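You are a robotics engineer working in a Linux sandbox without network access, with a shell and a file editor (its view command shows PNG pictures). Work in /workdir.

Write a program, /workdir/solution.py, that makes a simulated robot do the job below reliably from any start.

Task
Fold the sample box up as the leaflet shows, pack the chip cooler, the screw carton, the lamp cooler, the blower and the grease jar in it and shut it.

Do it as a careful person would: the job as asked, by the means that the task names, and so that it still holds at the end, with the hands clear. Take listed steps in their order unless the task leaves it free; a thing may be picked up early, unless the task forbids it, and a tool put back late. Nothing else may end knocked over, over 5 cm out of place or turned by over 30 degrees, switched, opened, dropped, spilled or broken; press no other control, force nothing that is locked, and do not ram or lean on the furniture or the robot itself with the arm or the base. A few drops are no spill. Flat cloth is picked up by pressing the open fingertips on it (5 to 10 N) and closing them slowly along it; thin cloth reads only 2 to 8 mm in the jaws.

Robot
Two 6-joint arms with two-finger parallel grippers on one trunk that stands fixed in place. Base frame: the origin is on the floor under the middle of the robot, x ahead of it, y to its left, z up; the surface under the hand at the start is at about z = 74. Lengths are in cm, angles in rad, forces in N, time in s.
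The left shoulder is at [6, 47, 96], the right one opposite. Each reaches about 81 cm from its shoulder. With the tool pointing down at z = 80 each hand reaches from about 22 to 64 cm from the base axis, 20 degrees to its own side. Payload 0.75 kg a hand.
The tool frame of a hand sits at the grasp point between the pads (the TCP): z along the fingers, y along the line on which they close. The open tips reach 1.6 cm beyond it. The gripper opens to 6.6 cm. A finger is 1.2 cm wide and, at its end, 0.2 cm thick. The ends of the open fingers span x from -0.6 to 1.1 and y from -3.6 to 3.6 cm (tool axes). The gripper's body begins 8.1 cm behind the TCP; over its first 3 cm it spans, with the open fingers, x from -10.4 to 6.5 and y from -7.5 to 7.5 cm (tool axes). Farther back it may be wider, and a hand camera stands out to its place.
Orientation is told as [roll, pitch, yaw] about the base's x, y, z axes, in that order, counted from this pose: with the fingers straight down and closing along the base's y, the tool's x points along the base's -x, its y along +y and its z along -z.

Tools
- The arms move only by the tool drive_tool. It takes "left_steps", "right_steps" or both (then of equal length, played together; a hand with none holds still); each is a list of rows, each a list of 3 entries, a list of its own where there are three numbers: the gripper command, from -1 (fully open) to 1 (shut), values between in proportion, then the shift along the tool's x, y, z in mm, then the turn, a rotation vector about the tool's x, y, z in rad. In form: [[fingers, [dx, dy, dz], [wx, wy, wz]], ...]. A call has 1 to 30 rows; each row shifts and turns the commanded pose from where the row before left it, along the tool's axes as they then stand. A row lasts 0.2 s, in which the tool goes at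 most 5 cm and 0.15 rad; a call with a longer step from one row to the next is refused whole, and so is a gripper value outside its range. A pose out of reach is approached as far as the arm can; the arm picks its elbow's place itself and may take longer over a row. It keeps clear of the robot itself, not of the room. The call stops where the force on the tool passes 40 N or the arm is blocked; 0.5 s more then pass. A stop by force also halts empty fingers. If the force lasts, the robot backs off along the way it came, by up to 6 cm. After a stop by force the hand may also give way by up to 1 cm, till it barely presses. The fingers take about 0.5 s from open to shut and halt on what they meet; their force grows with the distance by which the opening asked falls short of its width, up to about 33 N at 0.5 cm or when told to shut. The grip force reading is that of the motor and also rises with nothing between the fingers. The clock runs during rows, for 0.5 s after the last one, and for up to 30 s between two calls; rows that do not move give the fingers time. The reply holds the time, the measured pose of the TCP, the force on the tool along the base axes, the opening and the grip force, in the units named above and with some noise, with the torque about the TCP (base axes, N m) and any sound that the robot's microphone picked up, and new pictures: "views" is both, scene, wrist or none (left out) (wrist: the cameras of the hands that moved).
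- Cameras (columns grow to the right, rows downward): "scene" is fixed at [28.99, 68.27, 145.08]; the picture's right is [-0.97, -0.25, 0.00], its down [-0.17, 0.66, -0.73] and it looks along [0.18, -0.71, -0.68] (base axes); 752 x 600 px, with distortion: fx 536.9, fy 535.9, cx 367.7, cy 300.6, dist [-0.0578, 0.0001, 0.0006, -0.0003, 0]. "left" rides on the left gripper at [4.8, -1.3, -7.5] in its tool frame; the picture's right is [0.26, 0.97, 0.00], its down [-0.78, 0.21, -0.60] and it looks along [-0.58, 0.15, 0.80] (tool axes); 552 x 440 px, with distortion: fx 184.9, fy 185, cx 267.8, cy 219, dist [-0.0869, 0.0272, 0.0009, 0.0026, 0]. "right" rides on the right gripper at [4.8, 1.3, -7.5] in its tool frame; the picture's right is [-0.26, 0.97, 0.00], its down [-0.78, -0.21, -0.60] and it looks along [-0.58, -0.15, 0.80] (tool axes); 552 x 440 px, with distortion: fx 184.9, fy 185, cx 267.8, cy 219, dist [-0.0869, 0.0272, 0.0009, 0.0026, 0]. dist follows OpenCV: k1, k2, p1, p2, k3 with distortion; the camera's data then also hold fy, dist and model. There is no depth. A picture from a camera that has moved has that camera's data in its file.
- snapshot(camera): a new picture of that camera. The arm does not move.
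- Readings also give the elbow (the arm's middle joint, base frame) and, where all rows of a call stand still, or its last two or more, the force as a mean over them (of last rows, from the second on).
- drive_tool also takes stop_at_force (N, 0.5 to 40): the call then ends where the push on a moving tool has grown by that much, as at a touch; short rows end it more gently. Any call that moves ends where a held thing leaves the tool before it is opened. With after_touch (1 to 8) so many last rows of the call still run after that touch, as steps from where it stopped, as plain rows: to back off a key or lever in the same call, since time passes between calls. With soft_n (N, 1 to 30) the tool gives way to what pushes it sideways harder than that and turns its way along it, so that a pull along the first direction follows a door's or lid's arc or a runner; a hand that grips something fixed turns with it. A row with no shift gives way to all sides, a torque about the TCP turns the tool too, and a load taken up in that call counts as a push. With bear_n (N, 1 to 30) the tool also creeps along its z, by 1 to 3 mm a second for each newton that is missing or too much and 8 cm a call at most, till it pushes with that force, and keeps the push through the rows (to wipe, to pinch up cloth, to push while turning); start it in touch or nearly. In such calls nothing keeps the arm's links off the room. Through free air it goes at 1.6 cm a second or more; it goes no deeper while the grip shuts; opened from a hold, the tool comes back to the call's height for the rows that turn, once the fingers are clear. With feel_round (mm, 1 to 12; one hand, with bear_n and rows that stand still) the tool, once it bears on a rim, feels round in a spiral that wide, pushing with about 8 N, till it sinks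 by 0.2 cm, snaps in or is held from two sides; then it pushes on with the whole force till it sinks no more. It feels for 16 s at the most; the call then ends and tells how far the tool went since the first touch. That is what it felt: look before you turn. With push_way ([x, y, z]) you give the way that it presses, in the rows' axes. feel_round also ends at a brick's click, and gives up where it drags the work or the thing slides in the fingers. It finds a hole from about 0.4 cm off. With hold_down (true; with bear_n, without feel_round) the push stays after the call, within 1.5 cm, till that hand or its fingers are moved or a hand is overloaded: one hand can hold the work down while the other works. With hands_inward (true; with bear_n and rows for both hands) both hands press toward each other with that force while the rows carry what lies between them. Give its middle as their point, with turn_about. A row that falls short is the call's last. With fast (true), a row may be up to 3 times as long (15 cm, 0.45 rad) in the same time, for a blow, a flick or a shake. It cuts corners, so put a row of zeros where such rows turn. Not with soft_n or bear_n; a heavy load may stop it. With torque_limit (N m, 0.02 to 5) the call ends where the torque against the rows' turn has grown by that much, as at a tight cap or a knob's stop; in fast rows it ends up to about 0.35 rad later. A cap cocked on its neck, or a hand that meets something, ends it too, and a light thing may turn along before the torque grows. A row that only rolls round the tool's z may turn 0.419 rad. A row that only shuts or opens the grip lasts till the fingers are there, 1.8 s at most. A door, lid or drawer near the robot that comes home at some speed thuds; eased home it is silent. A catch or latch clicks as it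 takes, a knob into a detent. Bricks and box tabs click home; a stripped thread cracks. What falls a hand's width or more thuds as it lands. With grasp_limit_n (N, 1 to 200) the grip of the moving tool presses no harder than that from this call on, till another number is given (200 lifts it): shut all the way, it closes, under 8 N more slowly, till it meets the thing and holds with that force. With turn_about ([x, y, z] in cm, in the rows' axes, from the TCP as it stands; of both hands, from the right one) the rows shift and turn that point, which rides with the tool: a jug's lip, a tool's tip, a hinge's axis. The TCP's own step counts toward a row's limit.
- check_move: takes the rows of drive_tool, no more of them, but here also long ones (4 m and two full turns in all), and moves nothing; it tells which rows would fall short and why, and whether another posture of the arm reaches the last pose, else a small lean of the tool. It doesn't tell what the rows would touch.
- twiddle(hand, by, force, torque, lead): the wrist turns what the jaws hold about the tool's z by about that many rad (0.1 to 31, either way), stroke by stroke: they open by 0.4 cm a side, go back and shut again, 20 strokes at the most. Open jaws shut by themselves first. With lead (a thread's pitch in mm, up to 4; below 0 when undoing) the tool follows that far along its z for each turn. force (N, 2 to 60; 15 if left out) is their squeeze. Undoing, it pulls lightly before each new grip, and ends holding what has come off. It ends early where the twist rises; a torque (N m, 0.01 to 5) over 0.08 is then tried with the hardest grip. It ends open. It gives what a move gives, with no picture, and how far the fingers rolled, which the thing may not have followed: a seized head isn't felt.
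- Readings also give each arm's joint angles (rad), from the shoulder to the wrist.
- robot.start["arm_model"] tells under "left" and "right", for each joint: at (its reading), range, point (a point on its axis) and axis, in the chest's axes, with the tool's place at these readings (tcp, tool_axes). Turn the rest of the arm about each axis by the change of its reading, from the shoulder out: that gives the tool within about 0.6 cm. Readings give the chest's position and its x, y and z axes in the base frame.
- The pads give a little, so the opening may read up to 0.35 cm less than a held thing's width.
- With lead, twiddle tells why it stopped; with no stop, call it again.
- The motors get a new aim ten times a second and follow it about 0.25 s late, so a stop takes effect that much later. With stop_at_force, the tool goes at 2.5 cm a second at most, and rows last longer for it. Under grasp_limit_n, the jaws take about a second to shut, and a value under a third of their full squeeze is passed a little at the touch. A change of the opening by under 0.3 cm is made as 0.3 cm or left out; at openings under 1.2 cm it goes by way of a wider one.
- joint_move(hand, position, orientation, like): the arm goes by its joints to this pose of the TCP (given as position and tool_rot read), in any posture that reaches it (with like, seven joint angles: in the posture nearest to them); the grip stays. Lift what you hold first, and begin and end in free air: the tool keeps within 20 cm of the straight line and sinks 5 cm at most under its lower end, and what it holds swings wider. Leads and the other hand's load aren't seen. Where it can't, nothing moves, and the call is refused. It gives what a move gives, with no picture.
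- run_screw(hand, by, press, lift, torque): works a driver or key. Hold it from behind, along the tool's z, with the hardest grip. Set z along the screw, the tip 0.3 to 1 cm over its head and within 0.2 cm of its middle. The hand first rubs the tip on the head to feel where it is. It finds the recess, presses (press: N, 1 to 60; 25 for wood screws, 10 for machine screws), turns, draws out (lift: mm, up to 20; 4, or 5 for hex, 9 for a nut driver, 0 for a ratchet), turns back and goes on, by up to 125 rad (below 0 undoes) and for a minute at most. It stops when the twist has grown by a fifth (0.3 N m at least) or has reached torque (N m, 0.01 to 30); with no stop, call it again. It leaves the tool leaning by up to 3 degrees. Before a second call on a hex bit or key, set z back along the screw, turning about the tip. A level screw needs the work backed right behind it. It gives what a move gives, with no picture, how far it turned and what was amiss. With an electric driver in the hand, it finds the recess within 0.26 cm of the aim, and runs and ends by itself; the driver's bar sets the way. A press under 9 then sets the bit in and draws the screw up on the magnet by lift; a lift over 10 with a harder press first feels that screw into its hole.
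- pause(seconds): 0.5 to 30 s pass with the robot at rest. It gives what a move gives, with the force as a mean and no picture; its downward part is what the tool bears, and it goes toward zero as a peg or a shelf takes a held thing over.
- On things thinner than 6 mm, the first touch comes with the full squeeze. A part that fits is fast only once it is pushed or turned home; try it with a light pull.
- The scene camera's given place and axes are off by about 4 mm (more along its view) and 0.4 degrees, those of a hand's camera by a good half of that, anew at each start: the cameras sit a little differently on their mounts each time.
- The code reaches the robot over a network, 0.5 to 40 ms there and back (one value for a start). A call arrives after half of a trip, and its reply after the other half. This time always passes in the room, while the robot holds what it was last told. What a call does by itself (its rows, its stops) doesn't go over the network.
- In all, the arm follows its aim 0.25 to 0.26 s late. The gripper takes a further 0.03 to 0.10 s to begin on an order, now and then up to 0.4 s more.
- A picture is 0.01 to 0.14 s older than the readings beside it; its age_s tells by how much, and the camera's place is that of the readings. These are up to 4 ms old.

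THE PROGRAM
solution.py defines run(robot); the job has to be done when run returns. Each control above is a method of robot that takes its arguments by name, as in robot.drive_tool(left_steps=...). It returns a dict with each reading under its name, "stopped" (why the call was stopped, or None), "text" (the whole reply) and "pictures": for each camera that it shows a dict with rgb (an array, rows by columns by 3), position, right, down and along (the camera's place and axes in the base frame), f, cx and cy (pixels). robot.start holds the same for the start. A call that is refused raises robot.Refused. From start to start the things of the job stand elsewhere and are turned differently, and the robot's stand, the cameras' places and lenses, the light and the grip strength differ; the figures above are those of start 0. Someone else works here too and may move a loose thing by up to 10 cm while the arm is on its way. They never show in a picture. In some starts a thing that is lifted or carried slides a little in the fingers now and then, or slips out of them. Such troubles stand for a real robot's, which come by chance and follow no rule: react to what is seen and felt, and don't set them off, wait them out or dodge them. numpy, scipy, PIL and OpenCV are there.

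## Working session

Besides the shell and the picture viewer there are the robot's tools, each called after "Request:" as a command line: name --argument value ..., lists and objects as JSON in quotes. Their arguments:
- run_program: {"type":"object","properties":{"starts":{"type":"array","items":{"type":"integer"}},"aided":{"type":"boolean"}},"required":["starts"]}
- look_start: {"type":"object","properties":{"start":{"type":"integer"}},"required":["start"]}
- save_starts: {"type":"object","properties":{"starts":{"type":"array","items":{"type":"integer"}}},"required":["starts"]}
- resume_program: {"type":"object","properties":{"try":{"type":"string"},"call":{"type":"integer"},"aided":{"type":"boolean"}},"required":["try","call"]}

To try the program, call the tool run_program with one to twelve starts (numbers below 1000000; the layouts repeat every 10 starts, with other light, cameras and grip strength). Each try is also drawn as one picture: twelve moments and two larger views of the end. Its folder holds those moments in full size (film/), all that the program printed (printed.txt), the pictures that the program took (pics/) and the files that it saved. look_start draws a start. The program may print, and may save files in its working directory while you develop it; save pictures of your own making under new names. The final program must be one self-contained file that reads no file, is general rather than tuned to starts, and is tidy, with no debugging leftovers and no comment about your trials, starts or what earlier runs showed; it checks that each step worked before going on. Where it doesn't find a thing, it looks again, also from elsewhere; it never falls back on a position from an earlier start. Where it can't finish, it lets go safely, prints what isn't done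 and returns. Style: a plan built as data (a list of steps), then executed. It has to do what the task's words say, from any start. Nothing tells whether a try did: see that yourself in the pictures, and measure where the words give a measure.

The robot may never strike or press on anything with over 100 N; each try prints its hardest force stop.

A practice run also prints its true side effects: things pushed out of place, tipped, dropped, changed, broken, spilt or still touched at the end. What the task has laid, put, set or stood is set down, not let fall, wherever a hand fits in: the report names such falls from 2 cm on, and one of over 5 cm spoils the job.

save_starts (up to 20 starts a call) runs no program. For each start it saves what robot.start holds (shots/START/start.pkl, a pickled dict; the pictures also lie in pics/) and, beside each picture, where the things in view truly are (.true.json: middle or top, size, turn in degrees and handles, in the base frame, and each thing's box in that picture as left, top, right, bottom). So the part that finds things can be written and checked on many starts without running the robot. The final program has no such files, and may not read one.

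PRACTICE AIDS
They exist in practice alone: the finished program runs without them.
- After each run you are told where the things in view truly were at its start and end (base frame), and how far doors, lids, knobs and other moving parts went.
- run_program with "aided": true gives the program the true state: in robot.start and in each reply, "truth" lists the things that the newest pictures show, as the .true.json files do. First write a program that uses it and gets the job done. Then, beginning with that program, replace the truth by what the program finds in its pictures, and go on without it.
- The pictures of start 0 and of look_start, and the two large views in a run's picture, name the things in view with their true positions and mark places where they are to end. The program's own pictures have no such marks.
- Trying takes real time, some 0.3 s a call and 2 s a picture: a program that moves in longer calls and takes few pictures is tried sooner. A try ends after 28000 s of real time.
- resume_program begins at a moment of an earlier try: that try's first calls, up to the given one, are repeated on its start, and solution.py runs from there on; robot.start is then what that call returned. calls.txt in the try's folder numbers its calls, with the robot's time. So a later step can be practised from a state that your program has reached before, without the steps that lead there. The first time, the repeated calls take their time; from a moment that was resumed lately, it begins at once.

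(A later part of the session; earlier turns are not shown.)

```bash
cd /workdir/dev; cat goods.py room.py track.py; cat sm nn
```

```text
def ring(r, count=20):
    a = np.arange(count) * 2 * math.pi / count
    return r * np.c_[np.cos(a), np.sin(a)]


def oblong(a, b):
    corners = np.array([[a, b], [-a, b], [-a, -b], [a, -b]]) / 2
    return np.vstack([np.linspace(p, q, 5, endpoint=False) for p, q in zip(corners, np.roll(corners, -1, 0))])


def prism(outline, low, high):
    return np.vstack([np.c_[outline, np.full(len(outline), z)] for z in (low, high)])


# foot: its outline; patch: the part that has the colour; period: after which turn it looks the same (0: round);
# across: the ways in which the jaws may close on it; force: how hard they may
Good = namedtuple('Good', 'foot height colour patch period across force')
SCROLL = np.vstack([ring(2.46)[5:] + [-0.04, -0.04], [[2.5, 0], [2.55, 1.2], [2.55, 2.5], [1.2, 2.5]]])
ANY_WAY = tuple(range(0, 180, 20))
GOODS = {
    'chip cooler': Good(oblong(5, 5), 2.5, 'black', prism(oblong(4.9, 4.9), 0, 2.3), 90, (0, 90), 18),
    'screw carton': Good(oblong(5.5, 3.6), 2.2, 'tan', prism(oblong(5.5, 3.6), 0.3, 2.2), 180, (90,), 10),
    'lamp cooler': Good(ring(2.3), 2.4, 'orange', prism(ring(1.0), 2.4, 2.4), 0, ANY_WAY, 16),
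    'blower': Good(SCROLL, 2.0, 'blue', prism(SCROLL, 0, 2.0), 360, (0, 90, 112, 135, 158), 12),
    'grease jar': Good(ring(1.9), 2.8, 'orange', prism(ring(1.9), 2.1, 2.8), 0, ANY_WAY, 12),
}


def good_pose(place):
    return pose(rz(rad(place[3])), place[:3])


def good_points(name, place):
    good = GOODS[name]
    return xf(good_pose(place), np.vstack([prism(good.foot, 0.8, good.height), prism(good.foot[::3] / 2, good.height, good.height)]))


def patches(view, colour):
    """The outlines of the picture's patches of a colour; blur makes warm ones pale, so they are cut at several levels."""
    r, g, b = cv2.GaussianBlur(view.rgb.astype(np.float32), (0, 0), 0.6).transpose(2, 0, 1) + 1
    warmth, kernel = (r - g) / (r + g) * (b < 0.9 * g) * (r > 55), np.ones((3, 3), np.uint8)
    dark = cv2.morphologyEx(np.uint8((view.light < 62) & (view.green < 0.6)), cv2.MORPH_CLOSE, kernel)
    masks = {'black': [dark], 'blue': [(b > 1.22 * g) & (b > r + 40)], 'orange': [warmth > level for level in (0.04, 0.11, 0.18)],
             'tan': [warmth > 0.03, (warmth > 0.03) & (cv2.dilate(warmth, kernel, iterations=2) < 0.2)]}[colour]
    least, most = {'orange': (0.185, 1), 'tan': (0.07, 0.185)}.get(colour, (-1, 1))
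    for mask in masks:
        for outline in cv2.findContours(cv2.morphologyEx(np.uint8(mask), cv2.MORPH_OPEN, kernel), cv2.RETR_EXTERNAL, cv2.CHAIN_APPROX_NONE)[0]:
            if len(outline) > 10:
                inside = cv2.drawContours(np.zeros(mask.shape, np.uint8), [outline], 0, 1, -1) > 0
                if least < np.percentile(warmth[inside], 85) < most:
                    yield outline[:, 0]


def hull(uv):
    return cv2.convexHull(np.asarray(uv, np.float32))


def overlap(A, B):
    """What two convex outlines share, as a part of what they cover together."""
    both = max(0.0, cv2.intersectConvexConvex(A, B)[0])
    return both / (cv2.contourArea(A) + cv2.contourArea(B) - both + 1e-6)


def fit_good(view, good, contour, floor):
    """The place (x, y, z, yaw) at which a thing best explains a patch, and how well it does."""
    seen = hull((contour[:, None] + 0.4 * ring(1, 4)).reshape(-1, 2))
    x, y, _ = view.on_plane([contour.mean(0)], TABLE + good.patch[:, 2].mean())[0]

    def worth(p):
        return overlap(seen, hull(view.proj(xf(good_pose([p[0], p[1], floor(p[:2]), p[2]]), good.patch))))
    if not (26 < x < 78 and abs(y) < 60) or worth([x, y, 0]) < 0.3:
        return None, 0.0
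    fits = []
    for yaw in range(0, max(1, good.period), 45):
        p = np.array([x, y, yaw], float)
        for size in (0.4, 0.2, 0.1, 0.05):
            for step in np.diag([1, 1, 20.0])[:3 if good.period else 2] * size:
                p = max((p + k * step for k in (0, -1, 1, -2, 2)), key=worth)
        fits.append((worth(p), p))
    quality, (x, y, yaw) = max(fits, key=lambda f: f[0])
    return np.array([x, y, floor((x, y)), yaw]), quality * (cv2.contourArea(contour) / cv2.contourArea(hull(contour))) ** 0.3


def find_good(view, name, floor):
    """Where a picture shows a thing and how well that fits; floor tells the height of the ground at a spot."""
    fits = [fit_good(view, GOODS[name], contour, floor) for contour in patches(view, GOODS[name].colour)]
    return max(fits + [(None, 0.0)], key=lambda f: f[1])
STAND_X, STAND_Z, LEAFLET_X = 18.3, 83.3, 66.0


def hand_boxes(side):
    """The hand behind its fingers as boxes in the tool frame: rail, camera, drive housing, wrist."""
    return np.array([[[-2.5, -7.5, -9.5], [2.0, 7.5, -7.0]],
                     [[2.0, -1.4 * side - 1, -9.0], [6.4, -1.4 * side + 1, -6.8]],
                     [[-11.5, -2.3, -12.5], [-2.0, 2.3, -8.5]],
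                     [[-3.0, -3.2, -22.0], [3.0, 3.2, -9.5]]])


def hand_points(side):
    return np.array([lo + (hi - lo) * np.array(k) / 2 for lo, hi in hand_boxes(side) for k in np.ndindex(3, 3, 3)])


def body_gap(T, side, P):
    """How far points stay from the hand's body; below zero they are inside it."""
    Q = xf(inv(T), P)[:, None]
    lo, hi = hand_boxes(side).transpose(1, 0, 2)
    out = np.maximum(lo - Q, Q - hi)
    return (np.linalg.norm(np.maximum(out, 0), axis=2) + np.minimum(out.max(2), 0)).min()


def finger_gap(T, gap, P):
    """About how far points stay from the fingers; below zero they are inside one."""
    x, y, z = xf(inv(T), P).T
    back = 1.6 - z
    return np.max([-back, back - 9, gap / 2 - np.abs(y), 0.94 * (np.abs(y) - gap / 2 - np.minimum(0.2 + 0.36 * back, 2.4)),
                   0.96 * (np.abs(x - 0.38) - np.minimum(0.53 + 0.3 * back, 2.5))], 0).min()


def panel_points(pitch=1.0):
    out = [np.c_[EDGES[:, :3]]]
    for i, P in enumerate(OUTLINES):
        G = np.stack(np.meshgrid(*[np.arange(a + pitch / 2, b, pitch) for a, b in zip(P.min(0), P.max(0))]), -1).reshape(-1, 2)
        G = G[within(P, G)]
        out.append(np.c_[np.full(len(G), i), G])
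    return np.vstack(out)


SKIN = panel_points()


def skin(F, without=()):
    """Points all over the box for panel frames F, leaving out the named panels."""
    S = SKIN[~np.isin(SKIN[:, 0], [IX.get(n, -1) for n in without])]
    M = F[S[:, 0].astype(int)]
    return M[:, :3, 0] * S[:, 1:2] + M[:, :3, 1] * S[:, 2:3] + M[:, :3, 3]


def short_of(value, wanted, unit=1.0):
    return max(0.0, (wanted - value) / unit) ** 2


def strain(arm, T, things=None):
    """How awkward a pose is for an arm: about 1 for each limit that it comes near."""
    q, over = arm.joints(T, None)
    P = xf(T, hand_points(arm.side))
    cost = short_of(-over, 9, 3) + short_of(q[4], 0.4, 0.15) + short_of(1.9, q[4], 0.15) + short_of(1.1, q[1], 0.07)
    cost += short_of(2.7, abs(q[5]), 0.2) + short_of(1.6, abs(q[3]), 0.6) + short_of(room_gap(P), 2.5, 1)
    if things is not None:
        cost += short_of(body_gap(T, arm.side, things), 2, 1)
    return cost


def effort(arm, poses, things=None):
    """The mean strain along a path, and much more where a wrist joint would have to pass its end."""
    turns = np.diff([arm.joints(T, None)[0] for T in poses], axis=0)
    return np.mean([strain(arm, T, things) for T in poses]) + 20 * np.any(np.abs(turns) > 3.0)


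def room_gap(P):
    """How far points stay from the table, the robot's stand and the leaflet."""
    x, y, z = P.T
    leaflet = np.maximum(np.abs(y) - 23, 0.9 * (LEAFLET_X + 0.4 * (z - TABLE) - x))
    return np.min([z - TABLE, np.maximum(x - STAND_X, z - STAND_Z), leaflet])


def arm_line(arm, q):
    """Points along the forearm and the hand."""
    E, W, T, _ = arm.chain.links(q + arm.offsets)
    return np.vstack([np.linspace(E, W, 8), np.linspace(W, xf(T, [0, 0, -9]), 4)[1:]])


def crowding(arm, T, other, poses):
    """About 1 where an arm at this pose comes too near the other arm at any of its poses."""
    swept = np.vstack([np.vstack([xf(P, hand_points(other.side)), arm_line(other, other.joints(P, None)[0])]) for P in poses])
    return short_of(body_gap(T, arm.side, swept), 5, 1.5) + short_of(cdist(arm_line(arm, arm.joints(T, None)[0]), swept).min(), 10, 2)


def clearance(arm, q, gap, things, other):
    """The least distance of an arm from the room, the given points and the other arm."""
    T, line = arm.true(q), arm_line(arm, q)
    P = xf(T, np.vstack([hand_points(arm.side), [[0.38, y * gap / 2, 1.6] for y in (-1, 1)]]))
    Q = np.vstack([xf(other.aim, hand_points(other.side)), other.aim[:3, 3]])
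    far = arm_line(other, other.q_aim)
    return min(room_gap(P), body_gap(T, arm.side, things), finger_gap(T, gap, things), cdist(line[:8], things).min() - 4,
               body_gap(T, arm.side, Q) - 2, body_gap(T, arm.side, far) - 5, cdist(line, far).min() - 10)


def crease(F, name, at):
    """Frame on a crease: x runs out along the flat flap, z is the normal of the panel it hangs on."""
    parent, p, d, _ = PANELS[name]
    return F[IX[parent]] @ pose(rz(math.atan2(d[1], d[0])), (p[0], at, 0) if d[0] else (at, p[1], 0))


def astride(H, u, w, lean, gap, flip, finger=-1, slant=0):
    """Tool pose with the jaws across a crease, leaning inward, the inner (-1) or outer (1) fingertip at (u, w)."""
    R = ry(-rad(lean)) @ rotv([rad(slant), 0, 0]) @ frame([0, 0, -1], [flip, 0, 0])
    w += 0.55 * abs(math.sin(rad(slant)))
    w += 0.2 * max(0.0, -finger * math.sin(rad(lean)))
    return H @ tip_pose(R, [u, 0, w], TIP + [0, finger * flip * gap / 2, 0])
def sides_of(P):
    return [(P[k % len(P)], P[(k + 1) % len(P)]) for k in range(6)]


FACES = np.array([[[[*a, z], [*b, z]] for a, b in sides_of(P)] for P in OUTLINES for z in (-CARD / 2, CARD / 2)])
OWNER = np.repeat(np.arange(len(NAMES)), 2)


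def cut_edges():
    """The blank's cut edges, which are brown: panel, both ends and the outward normal."""
    out = []
    for i, P in enumerate(OUTLINES):
        for a, b in sides_of(P)[:len(P)]:
            n = unit([b[1] - a[1], a[0] - b[0]])
            if not any(within(Q, ((a + b) / 2 + 0.03 * n)[None])[0] for Q in OUTLINES):
                out.append([i, *a, 0, *b, 0, *n, 0])
    out = np.array(out)
    return out[:, 0].astype(int), out[:, 1:].reshape(-1, 3, 3)


CUT_OWNER, CUT_LINES = cut_edges()
# Places in the box's state of parallel creases, where one bending more and the other less looks nearly the same.
IN_LINE = [(3 + IX[a], 3 + IX[b]) for a, b in (('back', 'lid'), ('lid', 'tuck'), ('front', 'inner'), ('rim', 'inner'))]


def units(V):
    return V / (np.linalg.norm(V, axis=-1, keepdims=True) + 1e-12)


def cover(F, eye, rays):
    """How deep (rad) each ray lies within the box's silhouette; below zero it misses the box."""
    M = F[OWNER]
    V = np.einsum('fij,fekj->kefi', M[:, :3, :3], FACES) + M[:, :3, 3] - eye
    N = units(np.cross(V[0], V[1])) * np.sign(np.sum(M[:, :3, 2] * V[0, 0], 1))[:, None]
    return (N.astype(np.float32).reshape(-1, 3) @ rays.T).reshape(6, len(M), -1).min(0).max(0)


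def off_cut(F, eye, rays):
    """How far (rad) each ray passes from the nearest cut edge that faces the camera."""
    M = F[CUT_OWNER]
    A, B, out = np.einsum('fij,fkj->kfi', M[:, :3, :3], CUT_LINES)
    A, B = A + M[:, :3, 3] - eye, B + M[:, :3, 3] - eye
    facing = np.sum(out * units(A + B), 1) < 0.1
    A, B = units(A[facing]), units(B[facing])
    N = units(np.cross(A, B))
    beyond = np.minimum(0, np.minimum(np.cross(N, A) @ rays.T, np.cross(B, N) @ rays.T))
    return np.hypot(N @ rays.T, beyond).min(0, initial=1.0)


class Sight:
    """What a picture tells of the box: rays to card and table, to their boundary and to brown edges."""

    def __init__(s, view):
        s.view, s.eye, s.pixel = view, view.T[:3, 3], 1 / view.K[0, 0]
        f = cv2.GaussianBlur(view.rgb.astype(np.float32), (0, 0), 1.0)
        rows, cols = np.mgrid[4:f.shape[0] - 4:7, 4:f.shape[1] - 4:7].reshape(2, -1)
        label, (rays, near) = view.card[rows, cols], s.cast(np.c_[cols, rows])
        keep = near & (np.abs(label) > 0.5)
        s.grid, s.label = rays[keep], label[keep]
        tint = f[..., 1] - f[..., 0]
        uv, n = s.ridges(np.hypot(*np.gradient(tint)), tint, 4.0)
        inside = uv - 4 * n
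        good = (sample(view.green, uv + 3 * n) > 0.8) & (sample(view.card, inside) > 0.3) & (sample(view.light, uv - 2 * n) > 70)
        uv, n = [v[good][::1 + good.sum() // 600] for v in (uv, n)]
        (s.edge, near), beyond = s.cast(uv), s.cast(uv + 2 * n)[0]
        s.edge, s.beyond = s.edge[near], beyond[near]
        s.band = np.linalg.norm(s.edge - s.beyond, axis=1)
        warm = (f[..., 0] - f[..., 2]) / (f[..., 0] + 20)
        thin = cv2.morphologyEx(np.maximum(warm, -0.03), cv2.MORPH_TOPHAT, np.ones((13, 13), np.uint8))
        crest = (thin > 0.08) & (view.light > 50) & (view.white < 220) & (thin >= 0.9 * cv2.dilate(thin, np.ones((3, 3), np.uint8)))
        uv = np.argwhere(crest)[:, ::-1]
        s.brown = s.cast(uv[::1 + len(uv) // 400])[0]

    def cast(s, uv):
        """Unit rays through pixels, and whether they meet the table where the work goes on."""
        d = units(s.view.rays(uv)) if len(uv) else np.zeros((0, 3))
        P = s.eye + d * ((TABLE - s.eye[2]) / np.minimum(d[:, 2], -1e-3))[:, None]
        return d.astype(np.float32), (P[:, 0] > 30.3) & (P[:, 0] < np.where(np.abs(P[:, 1]) < 24, 65, 72)) & (np.abs(P[:, 1]) < 61)

    @staticmethod
    def ridges(slope, tint, least):
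        """Pixels where the tint changes fastest, and the way in which it grows."""
        at = np.argwhere(slope > least)
        uv = at[:, ::-1].astype(float)
        n = units(np.stack(np.gradient(tint)[::-1], -1)[at[:, 0], at[:, 1]])
        a, b, c = [sample(slope, uv + k * n) for k in (-1, 0, 1)]
        top = (b >= a) & (b > c)
        return (uv + n * ((c - a) / (2 * (2 * b - a - c) + 1e-6))[:, None])[top], n[top]

    def score(s, F, blur):
        near = np.exp(-(off_cut(F, s.eye, s.brown) / blur) ** 2).sum()
        return s.label[cover(F, s.eye, s.grid) > 0].sum() + 0.15 * near

    def misses(s, F):
        return np.r_[cover(F, s.eye, s.beyond) + s.band, off_cut(F, s.eye, s.brown)] / s.pixel


class Box:
    """The box's place (x, y, yaw) and its crease angles, as last seen or expected."""

    def __init__(s, place):
        s.state = np.r_[place, np.zeros(len(NAMES))]
        s.doubt = np.zeros(len(s.state))

    def __getitem__(s, name):
        return s.state[3 + IX[name]]

    def expect(s, name, angle, doubt):
        s.state[3 + IX[name]], s.doubt[3 + IX[name]] = angle, doubt

    @property
    def pose(s):
        return box_pose(*s.state[:3])

    def frames(s, state=None, **angles):
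        state = (s.state if state is None else state).copy()
        for name, angle in angles.items():
            state[3 + IX[name]] = angle
        return panel_frames(box_pose(*state[:3]), state[3:])

    def fit(s, sights, slid=1.5):
        """Fits the state to the sights; returns how many boundary points agree with it, and their share."""
        s.doubt[:3] = slid, slid, 3 * slid
        free, start = np.flatnonzero(s.doubt > 0), s.state.copy()
        doubt = s.doubt[free]

        def state(x):
            full = start.copy()
            full[free] += x * doubt
            return full

        def worth(x, blur):
            F = s.frames(state(x))
            return sum(v.score(F, blur) for v in sights) - 1.5 * x @ x
        x = np.zeros(len(free))
        axes, vague = np.eye(len(start))[:, free], np.r_[[True] * 3, s.doubt[3:] > 4]
        ways = [axes[k] * s.doubt[k] for k in np.flatnonzero(vague)]
        ways += [(axes[i] - axes[j]) * min(s.doubt[[i, j]]) for i, j in IN_LINE if vague[i] and vague[j]]
        for size, blur in ((0.7, 0.06), (0.5, 0.05), (0.25, 0.03), (0.1, 0.02)):
            for way in ways:
                steps = np.linspace(-3, 3, 7 + 2 * int(size * way.max() / 6))
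                x = max((x + size * j * way / doubt for j in steps), key=lambda c: worth(c, blur))
        for scale in (4.0, 1.5, 0.8):
            def residuals(c):
                F = s.frames(state(c))
                m = np.concatenate([v.misses(F) for v in sights]) / scale
                return np.r_[0.5 * m / np.sqrt(1 + m * m / 4), c]
            x = least_squares(residuals, x, jac=lambda c: slopes(residuals, c, 0.004), max_nfev=8).x
        J = slopes(residuals, x, 0.02)
        s.state, s.spread = state(x), np.zeros(len(start))
        s.spread[free] = np.sqrt(np.diag(np.linalg.inv(J.T @ J))) * doubt
        s.doubt[free] = np.clip(3 * s.spread[free], 2, doubt)
        F = s.frames()
        m = np.abs(np.concatenate([v.misses(F)[:len(v.edge)] for v in sights]))
        return np.sum(m < 2), np.sum(m < 2) / max(1, np.sum(m < 20))


def slopes(f, x, step):
    y = f(x)
    return np.array([(f(x + step * e) - y) / step for e in np.eye(len(x))]).T
#!/usr/bin/env python3
"""sm RUN: one line a start: time of each step, stops, failure"""
import sys,glob,re
for d in sorted(glob.glob(f'/workdir/runs/{sys.argv[1]}*')):
    L=open(d+'/notes.txt').read().splitlines(); out=[]; steps=[(i,l) for i,l in enumerate(L) if ' == ' in l]
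    for (i,l),(j,m) in zip(steps,steps[1:]+[(len(L),L[-1])]):
        st=sum(' STOP ' in x and x.split()[1]=='STOP' for x in L[i:j] if 'left the tool' not in x)
        sb=sum('SETBACK' in x for x in L[i:j]); sl=sum('left the tool' in x for x in L[i:j])
        out.append(f"{l.split()[2]}:{int(m.split()[0])-int(l.split()[0])}"+'!'*st+'#'*sb+'~'*sl)
    p=open(d+'/printed.txt').read().strip().splitlines()
    print(d.split('/')[-1],' '.join(out[2:]),p[-1][:90] if p else '')
#!/bin/bash
# nn RUN [from [to]]: compact notes between steps
d=$(ls -d /workdir/runs/$1* | tail -1)
sed -n "/== ${2:-0} /,/== ${3:-99} /p" $d/notes.txt | sed -E 's/np.float64//g; s/  */ /g; s/\[ /[/g; s/ \]/]/g; s/ fW1( |$)/ /; s/stopped in row/row/; s/: the force on the tool passed its limit at 40 N.*//; s/look#([0-9]+ [0-9]+ [0-9.]+) \[[^]]*\]/look\1/; s/ (nF|fF|nB|fB)(8[5-9]|9[0-2])//g; s/ n8[89] f8[89]//g; s/ F(89|90) R(7[6-9]|8[01]) I(9[89]|10[0-4])//g' | cut -c1-${W:-170}
```

```bash
cd /workdir/dev; cat see.py; cat exp.py; for s in 1 2 4 5 7 8; do echo; echo start $s; ./nn 102_start$s 11 12 | grep -v look | tail -22; done
```

```text
class View(Cam):
    """A picture with the maps that tell card from table, and the arm's joints when it was taken."""

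    def __init__(s, p, arm=None):
        super().__init__(p)
        f = cv2.GaussianBlur(s.rgb.astype(np.float32), (0, 0), 0.7)
        s.white, s.light = f.min(2), f.max(2)
        s.green = np.clip(((f[..., 1] - f[..., 0]) / (f[..., 1] + 10) - 0.12) / 0.12, 0, 1) * np.clip((f[..., 1] - 25) / 15, 0, 1)
        s.card = np.clip((s.white - 70) / 50, 0, 1) * (1 - s.green) - s.green
        s.arm, s.given = arm, s.T.copy()
        if arm:
            s.q, s.gap, s.seat = arm.q.copy(), arm.gap, inv(arm.read) @ s.given

    def sees(s, P):
        Pc = xf(inv(s.T), P)
        uv = s.pix(Pc)
        inside = np.all((uv > 4) & (uv < np.array(s.white.shape[::-1]) - 5), -1)
        return uv, inside & (Pc[..., 2] > 1.5) & (np.hypot(Pc[..., 0], Pc[..., 1]) < 2.2 * Pc[..., 2])

    def normals(s, P, along, out):
        """Pixels of edge points, and the edge's outward normal in the picture."""
        uv = s.proj(P)
        t = s.proj(P + 0.02 * along) - uv
        n = np.c_[t[:, 1], -t[:, 0]] / (np.linalg.norm(t, axis=1)[:, None] + 1e-9)
        return uv, n * np.sign(np.sum(n * (s.proj(P + 0.02 * out) - uv), 1))[:, None]


def sample(img, uv):
    return map_coordinates(img, [uv[..., 1], uv[..., 0]], order=1, mode='nearest')


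def find_steps(img, uv, n, reach, gate=None):
    """Strongest fall of brightness along each normal: its pixel and its height."""
    t = np.arange(-reach - 1, reach + 1.1, 0.5)
    S = uv[:, None] + t[None, :, None] * n[:, None]
    v = sample(img, S)
    fall = v[:, :-4] - v[:, 4:]
    worth = fall if gate is None else fall * sample(gate, S[:, 2:-2] + 2.5 * n[:, None])
    k, i = np.clip(worth.argmax(1), 1, fall.shape[1] - 2), np.arange(len(uv))
    a, b, c = fall[i, k - 1], fall[i, k], fall[i, k + 1]
    off = t[2:-2][k] + 0.5 * np.clip((c - a) / (2 * (2 * b - a - c) + 1e-6), -1, 1)
    return uv + off[:, None] * n, worth[i, k]


CUT = EDGES[EDGES[:, 5] < 0]
FLAT = np.c_[CUT[:, 1:3], np.full(len(CUT), CARD / 2)]
FLAT_OUT = np.c_[CUT[:, 3:5], np.zeros(len(CUT))]
FLAT_ALONG = np.cross([0, 0, 1.0], FLAT_OUT)


def blank_score(view, B, band):
    """How well a flat blank at B has card inside its outline and table outside."""
    total = 0
    for sign in (1, -1):
        uv, ok = view.sees(xf(B, FLAT - sign * band * FLAT_OUT))
        uv = np.rint(uv[ok]).astype(int)
        total += sign * view.card[uv[:, 1], uv[:, 0]].sum()
    return total


def find_blank(view):
    """The flat blank's place, searched for over the whole table."""
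    best = []
    for yaw in range(-60, 61, 5):
        best += [(blank_score(view, box_pose(x, y, yaw), 1.5), x, y, yaw) for x in range(30, 62, 2) for y in range(-20, 26, 2)]
    p = np.array(max(best)[1:], float)
    steps = np.array(list(np.ndindex(5, 5, 5))) - 2.0
    for size in (0.6, 0.25):
        p = max(p + steps * size * [1, 1, 2.5], key=lambda c: blank_score(view, box_pose(*c), 1.5 * size))
    return p


def sight_blank(view, B, turn):
    """The camera's pose against the flat blank and the weight of that measurement, or None."""
    start, pivot = view.T.copy(), pose(np.eye(3), -view.seat[:3, :3].T @ view.seat[:3, 3] if view.arm else [0, 0, 0])
    steps = np.array(list(np.ndindex(7, 7, 7))) / 3 - 1
    for size in (turn, turn / 3):
        T = view.T
        trials = [T @ pivot @ pose(rotv(w * size), [0, 0, 0]) @ inv(pivot) for w in steps]
        view.T = max(trials, key=lambda C: blank_score(view, T @ inv(C) @ B, 0.3 + 8 * size))
    P, along, out = xf(B, FLAT), FLAT_ALONG @ B[:3, :3].T, FLAT_OUT @ B[:3, :3].T
    for reach in (12, 8, 5, 3, 2):
        uv, n = view.normals(P, along, out)
        hit, height = find_steps(view.white, uv, n, reach, view.green)
        ok, T = (height > 30) & view.sees(P)[1], view.T
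        if ok.sum() < 45:
            return None

        def residuals(x):
            miss = np.sum((view.pix(xf(inv(T @ nudge(x)), P[ok])) - hit[ok]) * n[ok], 1)
            return np.r_[miss, unnudge(inv(start) @ T @ nudge(x)) * [10, 10, 10, 0.5, 0.5, 0.5]]
        fit = least_squares(residuals, np.zeros(6), loss='cauchy', f_scale=max(0.5, reach / 5))
        view.T = T @ nudge(fit.x)
    if np.median(np.abs(fit.fun)) > 0.4:
        return None
    spread = np.linalg.inv(fit.jac.T @ fit.jac) + np.diag([0.001] * 3 + [0.03] * 3) ** 2
    return inv(B) @ view.T, np.linalg.cholesky(np.linalg.inv(spread)).T


def finger_outline(gap):
    """Points on the fingertips' outline as a hand's camera sees it, and the way it runs (tool frame)."""
    P, along = [], []
    for side in (1, -1):
        a, b = np.array([-0.154, side * gap / 2, 1.6]), np.array([0.906, side * gap / 2, 1.6])
        for p, q in [(a + [-0.3, 0, -1.6], a), (a, b), (b, b + [0.2, side * 1.1, -1.6])]:
            P += [p + (q - p) * t for t in np.linspace(0.2, 0.8, 5)]
            along += [side * (q - p)] * 5
    return np.array(P), np.array(along)


def sight_fingers(views):
    """Where the open fingertips' outline lies in a hand's pictures: points, pixels and normals."""
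    view, P, along = views[0], *finger_outline(OPEN)
    light = np.percentile([v.light for v in views], 75, axis=0)
    shift = np.zeros(3)
    for reach in (8, 5, 3, 2):
        def pixels(x, Q=P):
            return view.pix(xf(inv(view.seat), Q) - x)
        uv = pixels(shift)
        t = pixels(shift, P + 0.01 * along) - uv
        n = np.c_[-t[:, 1], t[:, 0]] / np.linalg.norm(t, axis=1)[:, None]
        hit, height = find_steps(light, uv, n, reach)
        ok = height > 20
        shift = least_squares(lambda x: np.r_[np.sum((pixels(x) - hit) * n, 1)[ok], x], shift, loss='soft_l1', f_scale=0.5).x
    return P[ok], hit[ok], n[ok]


def calibrate(arms, sights, fingers, place):
    """Fits the blank's place and each arm's joint offsets, shift and camera mount to all sightings."""
    prior = np.array([0.015, 0.015, 0.015, 0.05, 0.05, 0.08, 0.4, 0.4, 0.15, 0.005, 0.005, 0.005, 0.25, 0.25, 0.35])

    def apply(x):
        for a, p in zip(arms, x[3:].reshape(-1, 15) * prior):
            a.offsets, a.shift, a.mount = p[:6], p[6:9], nudge(p[9:])
        return box_pose(*(place + x[:3]))

    def residuals(x):
        B, out = apply(x), [x[3:]]
        for view, C, weight in sights:
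            if view.arm:
                out.append(weight @ unnudge(inv(B @ C) @ view.arm.true(view.q) @ view.seat @ view.arm.mount))
            else:
                out.append(unnudge(inv(view.given) @ B @ C) / [0.007, 0.007, 0.007, 0.4, 0.4, 0.7])
        for view, (P, hit, n) in fingers:
            out.append(np.sum((view.pix(xf(inv(view.seat @ view.arm.mount), P)) - hit) * n, 1) / 0.8)
        return np.concatenate(out)
    x = least_squares(residuals, np.zeros(3 + 15 * len(arms)), diff_step=None, x_scale=1.0).x
    x = least_squares(residuals, x, loss='soft_l1', f_scale=2.0).x
    apply(x)
    return place + x[:3]
def pre(s,place):
    s.roll_front(); s.drag(s.right,place); s.rig.relax(s.right)
def trial(s):
    r=s.right
    for lims in ((6,6,6),(3,3),(1,1,6),(12,6),(9,4)):
        s.squeeze(r,0.93)
        for l in lims:
            s.rig.move({r:r.aim},grasp_limit_n=l,rest=1); where(s,r,f'lim{l}')
PLAN[11:12]=[Step('a',pre,(SEAT,)),Step('b',trial)]

start 1
434 == 11 lock_front (42, 1, -15)
445 level r tip[4.2 -7.1 4.1] err[0.2 -0.2 -0.2] gap4.73 g1.4 F[-8. -9. 7.] o19/75.92 n83 f82 F90 R10 I86 [39.5 4.4 -5.] 
447 take ('far', 4.5, -1, -24) 1.5
454 took l tip[10.4 4.3 2.1] err[0.3 -0.2 -0.1] gap0.21 g26.3 F[-5. 4. 5.] o6/79.37 n83 f89 fB84 F90 R11 I86 [39.7 4.4 -6.] 
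457 take ('near', 2, 1, 0) 0.1
464 took l tip[-10.2 2.1 1.8] err[-0.1 0.1 -0.1] gap0.21 g25.5 F[-1. 0. 5.] o6/79.31 n89 f86 fB84 F90 R11 I87 [39.7 4.4 -6.] 
469 shut r tip[4.1 -8. 3.] err[0.1 0.2 1.1] gap1.33 g20.2 F[-4. -3. 14.] n90 f87 fB84 F90 R40 I125 [39.7 4.4 -6.] 
470 shut r tip[4.1 -8. 2.9] err[0.1 0.2 1.] gap1.25 g18.2 F[0. -0. 14.] n90 f87 fB84 F90 R43 I125 [39.7 4.4 -6.] 
472 shut r tip[4.2 -8.1 2.9] err[0.1 0.2 1.] gap1.2 g15.8 F[-1. -1. 13.] n90 f87 fB84 F90 R45 I124 [39.7 4.4 -5.] 
473 shut r tip[4.2 -8.1 2.8] err[0.2 0.1 0.9] gap0.99 g26.0 F[-7. -9. 13.] n90 f87 fB84 F91 R49 I124 [39.7 4.5 -5.] 
478 press 1.9 [0.45 -0.12 -0.88]
492 shut r tip[4. -8.4 2.7] err[0. -0. 0.] gap0.8 g25.6 F[-1. 3. 9.] n90 f88 fB84 F90 R59 I120 K-1 [41.8 2.1 -13.] 
493 light r tip[4. -8.4 2.7] err[0.1 0. -0.] gap0.87 g8.0 F[-5. -3. 9.] n90 f88 fB84 F90 R59 I120 [41.8 2.1 -13.] 
495 on l tip[-8.1 -8.1 5.7] err[-0.1 0. 0.] gap0.0 g20.4 F[1. -12. 17.] o9/78.41 n90 f88 fB84 F90 R61 I118 [41.9 2.1 -13.] 
495 ODD drive_tool {'heard': 'click, click'}
497 pressed l tip[-8.1 -8. 5.4] err[-0.1 0.1 -0.2] gap0.0 g20.3 F[1. -10. 26.] o5/78.20 n90 f89 fB84 [41.9 2.1 -13.] 
505 dwelt l tip[-8.1 -8. 5.4] err[-0.1 0.2 -0.3] gap0.0 g19.7 F[1. -8. 25.] o7/78.12 n90 f89 fB84 F90 R88 I93 [41.9 2. -14.] 
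510 == 12 raise_lid (41, -1, 0)

start 2
501 shut r tip[4.2 -8.4 2.6] err[0. 0. -0.] gap0.81 g20.7 F[-5. -4. 6.] n90 f88 F90 R59 I120 [41.4 2. -13.] 
502 light r tip[4.2 -8.4 2.6] err[0. 0. -0.] gap0.81 g20.5 F[-10. -10. 8.] n90 f88 F90 R59 I120 [41.4 2. -13.] 
504 on l tip[-8.1 -8.2 5.8] err[-0.1 -0.1 0.2] gap0.0 g25.7 F[-0. -1. 15.] o7/78.14 n90 f88 F90 R60 I120 [41.4 1.9 -13.] 
506 pressed l tip[-8.1 -8.2 5.8] err[-0.1 -0.1 0.1] gap0.0 g25.6 F[0. -14. 30.] o8/78.13 n90 f88 F90 R60 I119 [41.4 1.9 -13.] 
514 dwelt l tip[-8.1 -8.2 5.7] err[-0.1 -0. 0.1] gap0.0 g25.9 F[0. -10. 27.] o9/78.10 n90 f88 F90 R64 I116 [41.4 1.9 -13.] 
519 shut r tip[4.1 -8.5 2.5] err[0. 0. -0.1] gap0.83 g21.7 F[-6. -6. 7.] n90 f88 F90 R64 I116 [41.4 1.9 -13.] 
519 light r tip[4.1 -8.5 2.5] err[0. 0. -0.1] gap0.83 g21.3 F[-5. -4. 8.] n90 f88 F90 R64 I116 [41.4 1.9 -13.] 
522 on l tip[-8.2 -8.5 5.7] err[-0.2 -0.2 0.1] gap0.0 g25.4 F[1. -6. 16.] o8/78.10 n90 f88 F90 R64 I116 [41.4 1.9 -13.] 
524 pressed l tip[-8.2 -8.5 5.7] err[-0.2 -0.2 0.1] gap0.0 g25.3 F[-1. -13. 30.] o8/78.08 n90 f88 F90 R65 I115 [41.4 1.9 -13.] 
531 dwelt l tip[-8.2 -8.5 5.7] err[-0.2 -0.1 0.1] gap0.0 g25.3 F[-2. -4. 27.] o6/78.02 n90 f88 F90 R70 I110 [41.4 1.9 -13.] 
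536 shut r tip[4.2 -8.5 2.4] err[0. 0. -0.1] gap0.83 g22.2 F[-6. -4. 6.] n90 f88 F90 R71 I110 [41.4 1.9 -13.] 
537 light r tip[4.2 -8.5 2.4] err[0. 0. -0.1] gap0.83 g21.3 F[-4. -2. 8.] n90 f88 F90 R71 I110 [41.4 1.9 -13.] 
539 on l tip[-8. -8. 5.7] err[-0. -0.1 0.] gap0.0 g26.0 F[1. -14. 16.] o7/78.02 n90 f88 F90 R71 I109 [41.4 1.9 -13.] 
541 pressed l tip[-8. -8. 5.7] err[-0. -0. 0.] gap0.0 g25.9 F[-0. -16. 30.] o6/78.01 n90 f88 F90 R72 I108 [41.4 1.9 -13.] 
549 dwelt l tip[-8. -7.9 5.6] err[-0. 0. -0.] gap0.0 g25.6 F[-1. -10. 27.] o6/77.95 n90 f89 [41.4 1.9 -14.] 
554 shut r tip[4.1 -8.5 2.4] err[0. 0. -0.2] gap0.86 g21.8 F[-4. -3. 6.] n90 f89 [41.5 1.9 -14.] 
554 light r tip[4.1 -8.5 2.4] err[0. 0. -0.2] gap0.86 g21.9 F[1. 3. 9.] n90 f89 [41.5 1.9 -14.] 
557 on l tip[-8.1 -8.1 5.6] err[-0.1 0.1 -0.] gap0.0 g25.7 F[-0. -9. 16.] o6/77.94 n90 f89 [41.5 1.9 -14.] 
559 pressed l tip[-8.1 -8.1 5.6] err[-0.1 0.1 -0.] gap0.0 g25.7 F[0. -14. 30.] o5/77.93 n90 f89 [41.5 1.9 -14.] 
559 ODD pause {'heard': 'click, click'}
566 dwelt l tip[-8.1 -8. 5.6] err[-0.1 0.2 -0.1] gap0.0 g25.8 F[-1. -10. 30.] o7/77.91 n90 f89 [41.5 1.9 -14.] 
570 == 12 raise_lid (41, -1, 0)

start 4
417 == 11 lock_front (42, 1, -15)
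428 level r tip[4.4 -7.3 4.2] err[0.4 -0.3 -0.1] gap4.65 g0.5 F[-9. -9. 7.] o18/76.15 n84 f85 F85 R11 I89 [39. 3.8 -6.] 
430 take ('far', 4.5, -1, -24) 1.6
437 took l tip[10.2 4.2 2.] err[0.1 -0.3 -0.2] gap0.19 g32.8 F[8. -3. 8.] o6/79.45 n84 f89 F86 R11 I89 [39.1 3.9 -6.] 
440 take ('near', 2, 1, 0) 0.1
447 took l tip[-10.2 2.2 1.6] err[-0.1 0.2 -0.3] gap0.17 g32.8 F[0. 2. 6.] o6/79.39 n89 f85 F85 R11 I90 [39. 3.9 -6.] 
452 shut r tip[4.3 -8.1 2.6] err[0.2 0.2 0.7] gap0.8 g32.8 F[-5. -6. 7.] n90 f88 F91 R56 I123 [39. 3.9 -6.] 
458 press 1.8 [0.45 -0.12 -0.88]
472 shut r tip[4.2 -8.3 2.6] err[0. -0. -0.] gap0.8 g33.3 F[-2. -0. 8.] n90 f88 F90 R59 I120 K-1 [41. 1.4 -13.] 
473 light r tip[4.2 -8.3 2.3] err[0. -0. -0.3] gap0.87 g7.2 F[10. 13. 8.] n90 f88 F90 R60 I119 [41. 1.4 -13.] 
475 on l tip[-8.2 -8.2 5.5] err[-0.2 -0. -0.1] gap0.0 g26.1 F[-0. -5. 14.] o6/77.91 n90 f88 F90 R61 I118 [41. 1.4 -13.] 
477 pressed l tip[-8.2 -8.1 5.4] err[-0.2 0.1 -0.2] gap0.0 g25.0 F[-0. -6. 24.] o4/77.83 n90 f88 F90 R69 I111 [41.1 1.3 -14.] 
477 ODD pause {'heard': 'click, click'}
485 dwelt l tip[-8.2 -8. 5.3] err[-0.2 0.2 -0.3] gap0.0 g25.6 F[-1. -3. 25.] o4/77.71 n90 f89 [41.1 1.2 -14.] 
489 == 12 raise_lid (41, -1, 0)

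start 5
445 == 11 lock_front (42, 1, -15)
455 level r tip[4.2 -7.2 4.2] err[0.2 -0.3 -0.2] gap4.66 g0.7 F[-10. -10. 6.] o20/76.05 n83 f85 F87 R9 I89 [38.7 3.9 -5.] 
458 take ('far', 4.5, -1, -24) 1.6
464 took l tip[10.1 4.4 2.1] err[-0. -0.1 0.] gap0.18 g24.9 F[-14. 10. 5.] o5/79.56 n83 f89 F88 R9 I90 [38.7 3.9 -5.] 
466 take ('near', 2, 1, 0) 0.1
473 took l tip[-10.3 2. 1.5] err[-0.1 -0. -0.4] gap0.18 g24.7 F[0. 1. 4.] o5/79.50 n89 f86 F88 R9 I90 [38.6 3.9 -5.] 
478 shut r tip[4.3 -8.2 2.6] err[0.1 0.1 0.6] gap1.0 g23.3 F[-4. -4. 10.] n90 f87 F91 R50 I124 [38.6 4. -5.] 
480 shut r tip[4.3 -8.2 2.5] err[0.1 0.1 0.6] gap0.89 g20.4 F[-4. -5. 9.] n90 f88 F91 R54 I123 [38.6 4. -5.] 
485 press 1.7 [0.45 -0.12 -0.88]
499 shut r tip[4.2 -8.3 2.5] err[0. 0. -0.] gap0.81 g18.6 F[-3. -2. 6.] n90 f88 F90 R60 I120 [41. 1.6 -14.] 
500 light r tip[4.2 -8.3 2.5] err[0. 0. -0.] gap0.81 g18.7 F[-1. 1. 12.] n90 f88 F90 R60 I120 [41. 1.6 -14.] 
502 on l tip[-8.1 -8. 5.4] err[-0.1 0.1 -0.2] gap0.0 g19.6 F[1. -4. 14.] o10/78.30 n90 f88 F90 R60 I120 [41. 1.6 -14.] 
504 pressed l tip[-8. -8. 5.4] err[-0. 0.2 -0.3] gap0.0 g19.5 F[-1. -7. 25.] o9/78.29 n90 f88 F90 R61 I119 [41. 1.6 -14.] 
511 dwelt l tip[-8.1 -7.9 5.2] err[-0.1 0.3 -0.4] gap0.0 g18.4 F[1. -8. 22.] o5/78.14 [41.1 1.6 -14.] 
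511 ODD drive_tool {'heard': 'click, click'}
516 == 12 raise_lid (41, -1, 0)

start 7
447 == 11 lock_front (42, 1, -15)
457 level r tip[4.2 -7.2 4.2] err[0.2 -0.3 -0.1] gap4.75 g1.3 F[-10. -9. 6.] o22/75.68 n84 f83 F90 R12 I82 [38.9 4.2 -5.] 
460 take ('far', 4.5, -1, -24) 1.5
467 took l tip[10.3 4.4 2.1] err[0.1 -0.1 -0.] gap0.2 g31.9 F[6. -3. 8.] o6/79.37 n84 f89 fB84 F90 R12 I82 [38.9 4.2 -5.] 
470 take ('near', 2, 1, 0) 0.1
478 took l tip[-10.2 2.2 1.5] err[-0.1 0.2 -0.4] gap0.2 g32.2 F[1. 0. 5.] o6/79.30 n89 f86 fB84 F90 R12 I84 [38.9 4.2 -5.] 
482 shut r tip[4.3 -8.2 2.9] err[0.2 0.1 1.] gap1.1 g26.9 F[-6. -10. 13.] n89 f87 fB84 F90 R46 I125 [38.9 4.3 -5.] 
483 shut r tip[4.3 -8.2 2.8] err[0.2 0.1 0.9] gap0.97 g24.1 F[-7. -11. 12.] n90 f87 fB84 F91 R50 I124 [39. 4.3 -5.] 
489 press 1.9 [0.45 -0.12 -0.88]
503 shut r tip[4.1 -8.5 2.8] err[-0. -0. -0.] gap0.8 g30.8 F[0. 0. 7.] n90 f88 fB84 F90 R59 I120 K-1 [41. 1.9 -13.] 
504 light r tip[4. -8.6 2.6] err[-0.1 -0.2 -0.2] gap0.88 g7.0 F[-6. -7. 6.] n90 f88 fB84 F90 R60 I120 K-1 [41. 1.8 -13.] 
507 on l tip[-8. -8.1 5.7] err[-0. 0.1 0.1] gap0.0 g24.8 F[1. -7. 15.] o5/78.29 n90 f88 fB84 F90 R60 I119 [41. 1.8 -13.] 
508 pressed l tip[-8. -7.9 5.6] err[-0. 0.2 -0.] gap0.0 g24.6 F[0. -2. 24.] o4/78.10 n90 f89 fB84 F90 R75 I105 [41. 1.7 -13.] 
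508 ODD pause {'heard': 'click, click'}
516 dwelt l tip[-8. -7.9 5.5] err[-0. 0.3 -0.1] gap0.0 g25.4 F[0. -1. 25.] o4/78.05 n90 f89 fB84 [41. 1.7 -13.] 
520 == 12 raise_lid (41, -1, 0)

start 8
435 == 11 lock_front (42, 1, -15)
446 level r tip[4.2 -7.3 4.3] err[0.2 -0.4 -0.1] gap4.72 g1.2 F[-5. -8. 7.] o18/76.20 n84 f82 F88 R13 I83 [39.6 3.8 -5.] 
448 take ('far', 4.5, -1, -24) 1.7
454 took l tip[10.3 4.2 2.2] err[0.1 -0.3 0.1] gap0.2 g28.9 F[-4. 4. 5.] o7/79.52 n84 f89 F89 R12 I83 [39.7 3.8 -5.] 
457 take ('near', 2, 1, 0) 0.1
464 took l tip[-10.1 2.2 1.7] err[0. 0.2 -0.2] gap0.2 g28.8 F[0. -1. 6.] o4/79.49 n90 f83 F89 R12 I84 [39.7 3.8 -5.] 
470 shut r tip[4.4 -7.9 3.5] err[0.2 0.3 1.5] gap1.57 g21.0 F[-5. -5. 17.] n90 f86 F90 R29 I126 [39.7 3.8 -5.] 
471 shut r tip[4.4 -7.9 3.4] err[0.2 0.3 1.5] gap1.51 g19.9 F[-4. -5. 17.] n90 f87 F90 R30 I126 [39.7 3.8 -5.] 
472 shut r tip[4.4 -7.9 3.4] err[0.2 0.2 1.5] gap1.49 g19.5 F[-4. -5. 17.] n90 f87 F90 R31 I126 [39.7 3.8 -5.] 
473 shut r tip[4.4 -7.9 3.4] err[0.2 0.2 1.5] gap1.46 g18.2 F[-4. -6. 17.] n90 f87 F90 R32 I126 [39.7 3.8 -5.] 
474 shut r tip[4.4 -8. 3.4] err[0.2 0.2 1.5] gap1.22 g28.8 F[-5. -6. 19.] n90 f87 F90 R38 I126 [39.7 3.9 -5.] 
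476 shut r tip[4.5 -8. 3.3] err[0.3 0.1 1.4] gap1.04 g28.8 F[-4. -6. 16.] n90 f87 F90 R45 I126 [39.7 3.9 -5.] 
477 shut r tip[4.5 -8.1 3.3] err[0.3 0.1 1.4] gap0.97 g28.9 F[-5. -7. 15.] n90 f88 F91 R48 I125 [39.7 3.9 -5.] 
482 press 1.9 [0.45 -0.12 -0.88]
496 shut r tip[4.4 -8.4 3.1] err[0. -0. 0.] gap0.79 g26.7 F[2. 4. 8.] n90 f88 F90 R59 I120 K-2 [41.6 2.1 -12.] 
497 light r tip[4.4 -8.3 3.1] err[0. 0. -0.] gap0.86 g8.0 F[3. 3. 9.] n90 f88 F90 R59 I120 [41.6 2.1 -12.] 
500 on l tip[-8.2 -8. 5.6] err[-0.2 0.1 -0.] gap0.0 g22.1 F[-1. 2. 13.] o7/78.93 n90 f88 F90 R60 I119 [41.6 2.1 -12.] 
500 ODD drive_tool {'heard': 'click, click'}
502 pressed l tip[-8.2 -7.9 5.4] err[-0.2 0.2 -0.2] gap0.0 g22.6 F[0. -8. 25.] o5/78.71 n90 f89 [41.6 2. -13.] 
509 dwelt l tip[-8.2 -7.9 5.3] err[-0.2 0.3 -0.3] gap0.0 g22.1 F[-1. -3. 25.] o5/78.66 n90 f89 F90 R83 I97 [41.6 2. -13.] 
514 == 12 raise_lid (41, -1, 0)
```

```bash
cd /workdir; wc -l solution.py; tail -25 solution.py | cut -c1-250; cat runs/106*/printed.txt | tail -20; sed -n '262,272p' runs/102_start2/calls.txt
```

```text
8 solution.py
def run(robot):
    def go(g,n=2,**k):
        r=robot.drive_tool(right_steps=[[g,[0,0,0],[0,0,0]]]*n,**k)
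        t={t['name'][11:]:t.get('now') for t in r.get('truth',[])}
        print(g,k,r['right_grip_width'],r['right_grip_force'],round(r['time_s'],1),t.get('wall top'))
    print(robot.start['right_grip_force'])
    go(1,grasp_limit_n=6); go(1,grasp_limit_n=3); go(1,grasp_limit_n=1); go(1,grasp_limit_n=200); go(1,grasp_limit_n=200); go(1,grasp_limit_n=6)
    go(0.76,grasp_limit_n=6); go(1,grasp_limit_n=6); go(1,grasp_limit_n=200); go(1,grasp_limit_n=6)
21.6
1 {'grasp_limit_n': 6} 0.81 20.8 502.7 59.4
1 {'grasp_limit_n': 3} 0.81 21.2 503.6 59.4
1 {'grasp_limit_n': 1} 0.81 20.9 504.6 59.4
1 {'grasp_limit_n': 200} 0.81 20.5 505.5 59.4
1 {'grasp_limit_n': 200} 0.81 20.5 506.5 59.4
1 {'grasp_limit_n': 6} 0.81 20.4 507.4 59.4
0.76 {'grasp_limit_n': 6} 0.81 20.6 508.3 59.4
1 {'grasp_limit_n': 6} 0.81 20.7 509.3 59.5
1 {'grasp_limit_n': 200} 0.81 21.0 510.2 59.5
1 {'grasp_limit_n': 6} 0.81 20.1 511.1 59.5
262 491.0 s drive_tool
263 493.0 s drive_tool
264 493.1 s snapshot
265 493.2 s snapshot
266 499.9 s drive_tool
267 501.1 s drive_tool
268 501.8 s drive_tool
269 502.7 s drive_tool
270 504.1 s drive_tool
271 506.0 s drive_tool
272 513.5 s pause
```

```bash
cd /workdir; cat > solution.py <<'E'
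def run(robot):
    def go(g,n=2,**k):
        r=robot.drive_tool(right_steps=[[g,[0,0,0],[0,0,0]]]*n,**k)
        t={t['name'][11:]:t.get('now') for t in r.get('truth',[])}
        print(round(g,2),k,r['right_grip_width'],r['right_grip_force'],round(r['time_s'],1),t.get('wall top'),t.get('inner wall'))
    print(robot.start['right_grip_force'])
    G=lambda w:1-2*w/6.6
    go(1,grasp_limit_n=6)
    for w,lim in ((0.95,6),(1.1,8),(1.25,8),(1.25,6),(1.25,10)):
        print('--'); go(G(w),grasp_limit_n=200); go(1,grasp_limit_n=lim); go(1)
    for w in (1.25,1.25,1.25):
        print('--'); go(G(w),grasp_limit_n=200); go(1,grasp_limit_n=200); go(1,grasp_limit_n=6)
E
```

```text
(no output)
```

Request:
resume_program --try "102_start2" --call 268 --aided true

```text
start 2: the program ran to its end; ended at 533 s after 25 calls; force stops 0; side effects: sample box front is still touched; sample box inner is still touched; picture: runs/107_start2/film.png
truly, at the start (base frame, cm): sample box middle [45.5, 3.9, 74.1], turned 0.0 degrees; chip cooler middle [34.9, -27.6, 75.2], turned -71.0 degrees; sample box inside top [45.5, 4.0, 74.3], turned 0.0 degrees; screw carton middle [46.1, -31.2, 75.1], turned -122.0 degrees; lamp cooler middle [48.9, -22.2, 75.2], turned -76.0 degrees; blower middle [59.6, -18.5, 75.0], turned -126.0 degrees; grease jar middle [57.7, -33.8, 75.4], turned -109.0 degrees; sample box left side middle [32.8, 3.9, 74.1], turned to 0.0 degrees (shut 90.0, open 0.0); sample box left back ear middle [32.9, 15.1, 74.1], turned to 0.0 degrees (shut 90.0, open 0.0); sample box left front ear middle [32.8, -7.4, 74.1], turned to -0.0 degrees (shut 90.0, open 0.0); sample box back wall middle [45.6, 15.1, 74.1], turned to -0.0 degrees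 (shut 90.0, open 0.0); sample box front wall middle [45.5, -7.4, 74.1], turned to -0.0 degrees (shut 90.0, open 0.0); sample box wall top middle [45.5, -10.3, 74.1], turned to -0.0 degrees (shut 90.0, open 0.0); sample box inner wall middle [45.5, -13.1, 74.1], turned to -0.0 degrees (shut 90.0, open 0.0); sample box left lid wing middle [33.9, 26.1, 74.1], turned to 0.0 degrees (shut 90.0, open 0.0); sample box right side middle [58.2, 3.8, 74.1], turned to 0.0 degrees (shut 90.0, open 0.0)
truly, at the end (base frame, cm): sample box middle [41.4, 1.6, 74.2], turned -14.0 degrees; chip cooler middle [34.9, -27.6, 75.2], turned -71.0 degrees; sample box inside top [41.5, 1.7, 74.3], turned -14.0 degrees; screw carton middle [46.1, -31.2, 75.1], turned -122.0 degrees; lamp cooler middle [48.9, -22.2, 75.2], turned -76.0 degrees; blower middle [59.6, -18.5, 75.0], turned -126.0 degrees; grease jar middle [57.7, -33.8, 75.4], turned -109.0 degrees; sample box inner wall middle [39.5, -6.2, 77.1], turned to 120.3 degrees (shut 90.0, open 0.0); sample box front wall middle [39.4, -6.8, 76.7], turned to 90.5 degrees (shut 90.0, open 0.0); sample box wall top middle [39.4, -6.5, 79.4], turned to 58.7 degrees (shut 90.0, open 0.0); sample box right side middle [51.4, -0.9, 76.7], turned to 87.9 degrees (shut 90.0, open 0.0); sample box left side middle [31.5, 4.0, 76.7], turned to 87.9 degrees (shut 90.0, open 0.0); sample box right back ear middle [50.7, 8.1, 76.8], turned to 85.5 degrees (shut 90.0, open 0.0); sample box left back ear middle [36.3, 11.6, 76.8], turned to 85.3 degrees (shut 90.0, open 0.0); sample box back wall middle [44.1, 12.5, 74.2], turned to -0.2 degrees (shut 90.0, open 0.0); sample box lid middle [46.7, 22.9, 74.2], turned to 0.1 degrees (shut 90.0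, open 0.0)
truly, parts that move: sample box left side turns from 90 (shut) to 0 (open) degrees: 0 at the start, 0 to 90.3 on the way, 87.9 at the end; sample box left back ear turns from 90 (shut) to 0 (open) degrees: 0 at the start, 0 to 85.6 on the way, 85.3 at the end; sample box left front ear turns from 90 (shut) to 0 (open) degrees: -0 at the start, -0 to -0 on the way, -0 at the end; sample box back wall turns from 90 (shut) to 0 (open) degrees: -0 at the start, -0.9 to -0 on the way, -0.2 at the end; sample box front wall turns from 90 (shut) to 0 (open) degrees: -0 at the start, -0 to 90.5 on the way, 90.5 at the end; sample box wall top turns from 90 (shut) to 0 (open) degrees: -0 at the start, -0 to 59.4 on the way, 58.7 at the end; sample box inner wall turns from 90 (shut) to 0 (open) degrees: -0 at the start, -0 to 121.6 on the way, 120.3 at the end; sample box left lid wing turns from 90 (shut) to 0 (open) degrees: 0 at the start, 0 to 0 on the way, 0 at the end
21.6
1 {'grasp_limit_n': 6} 0.81 20.8 502.7 59.4 120.1
--
0.71 {'grasp_limit_n': 200} 1.07 7.8 504.1 54.0 121.6
1 {'grasp_limit_n': 6} 1.01 6.8 505.1 55.0 121.1
1 {} 0.99 5.9 506.0 55.6 120.8
--
0.67 {'grasp_limit_n': 200} 0.99 7.4 507.5 56.0 121.0
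1 {'grasp_limit_n': 8} 0.96 6.6 508.4 57.0 120.5
1 {} 0.94 6.2 509.3 57.6 120.2
--
0.62 {'grasp_limit_n': 200} 1.3 2.4 510.3 54.5 117.8
1 {'grasp_limit_n': 8} 1.07 6.1 511.8 54.9 120.7
1 {} 1.04 5.6 512.7 55.4 120.6
--
0.62 {'grasp_limit_n': 200} 1.22 4.9 514.2 52.1 121.0
1 {'grasp_limit_n': 6} 1.2 4.1 515.1 52.7 120.8
1 {} 1.17 4.0 516.0 53.1 120.6
--
0.62 {'grasp_limit_n': 200} 1.17 3.8 517.0 53.4 120.5
1 {'grasp_limit_n': 10} 0.99 8.3 517.9 55.3 121.2
1 {} 0.83 15.2 519.3 58.4 120.9
--
0.62 {'grasp_limit_n': 200} 1.27 2.1 520.3 55.0 117.9
1 {'grasp_limit_n': 200} 0.83 15.3 526.0 59.3 120.1
1 {'grasp_limit_n': 6} 0.83 15.6 526.9 59.4 120.1
--
0.62 {'grasp_limit_n': 200} 1.27 1.9 528.1 55.4 117.6
1 {'grasp_limit_n': 200} 0.81 23.0 529.2 58.3 121.1
1 {'grasp_limit_n': 6} 0.81 23.3 530.1 58.6 120.8
--
0.62 {'grasp_limit_n': 200} 1.25 1.5 531.1 55.4 118.1
1 {'grasp_limit_n': 200} 0.81 33.5 532.2 57.9 121.4
1 {'grasp_limit_n': 6} 0.88 7.7 533.1 58.7 120.3
```

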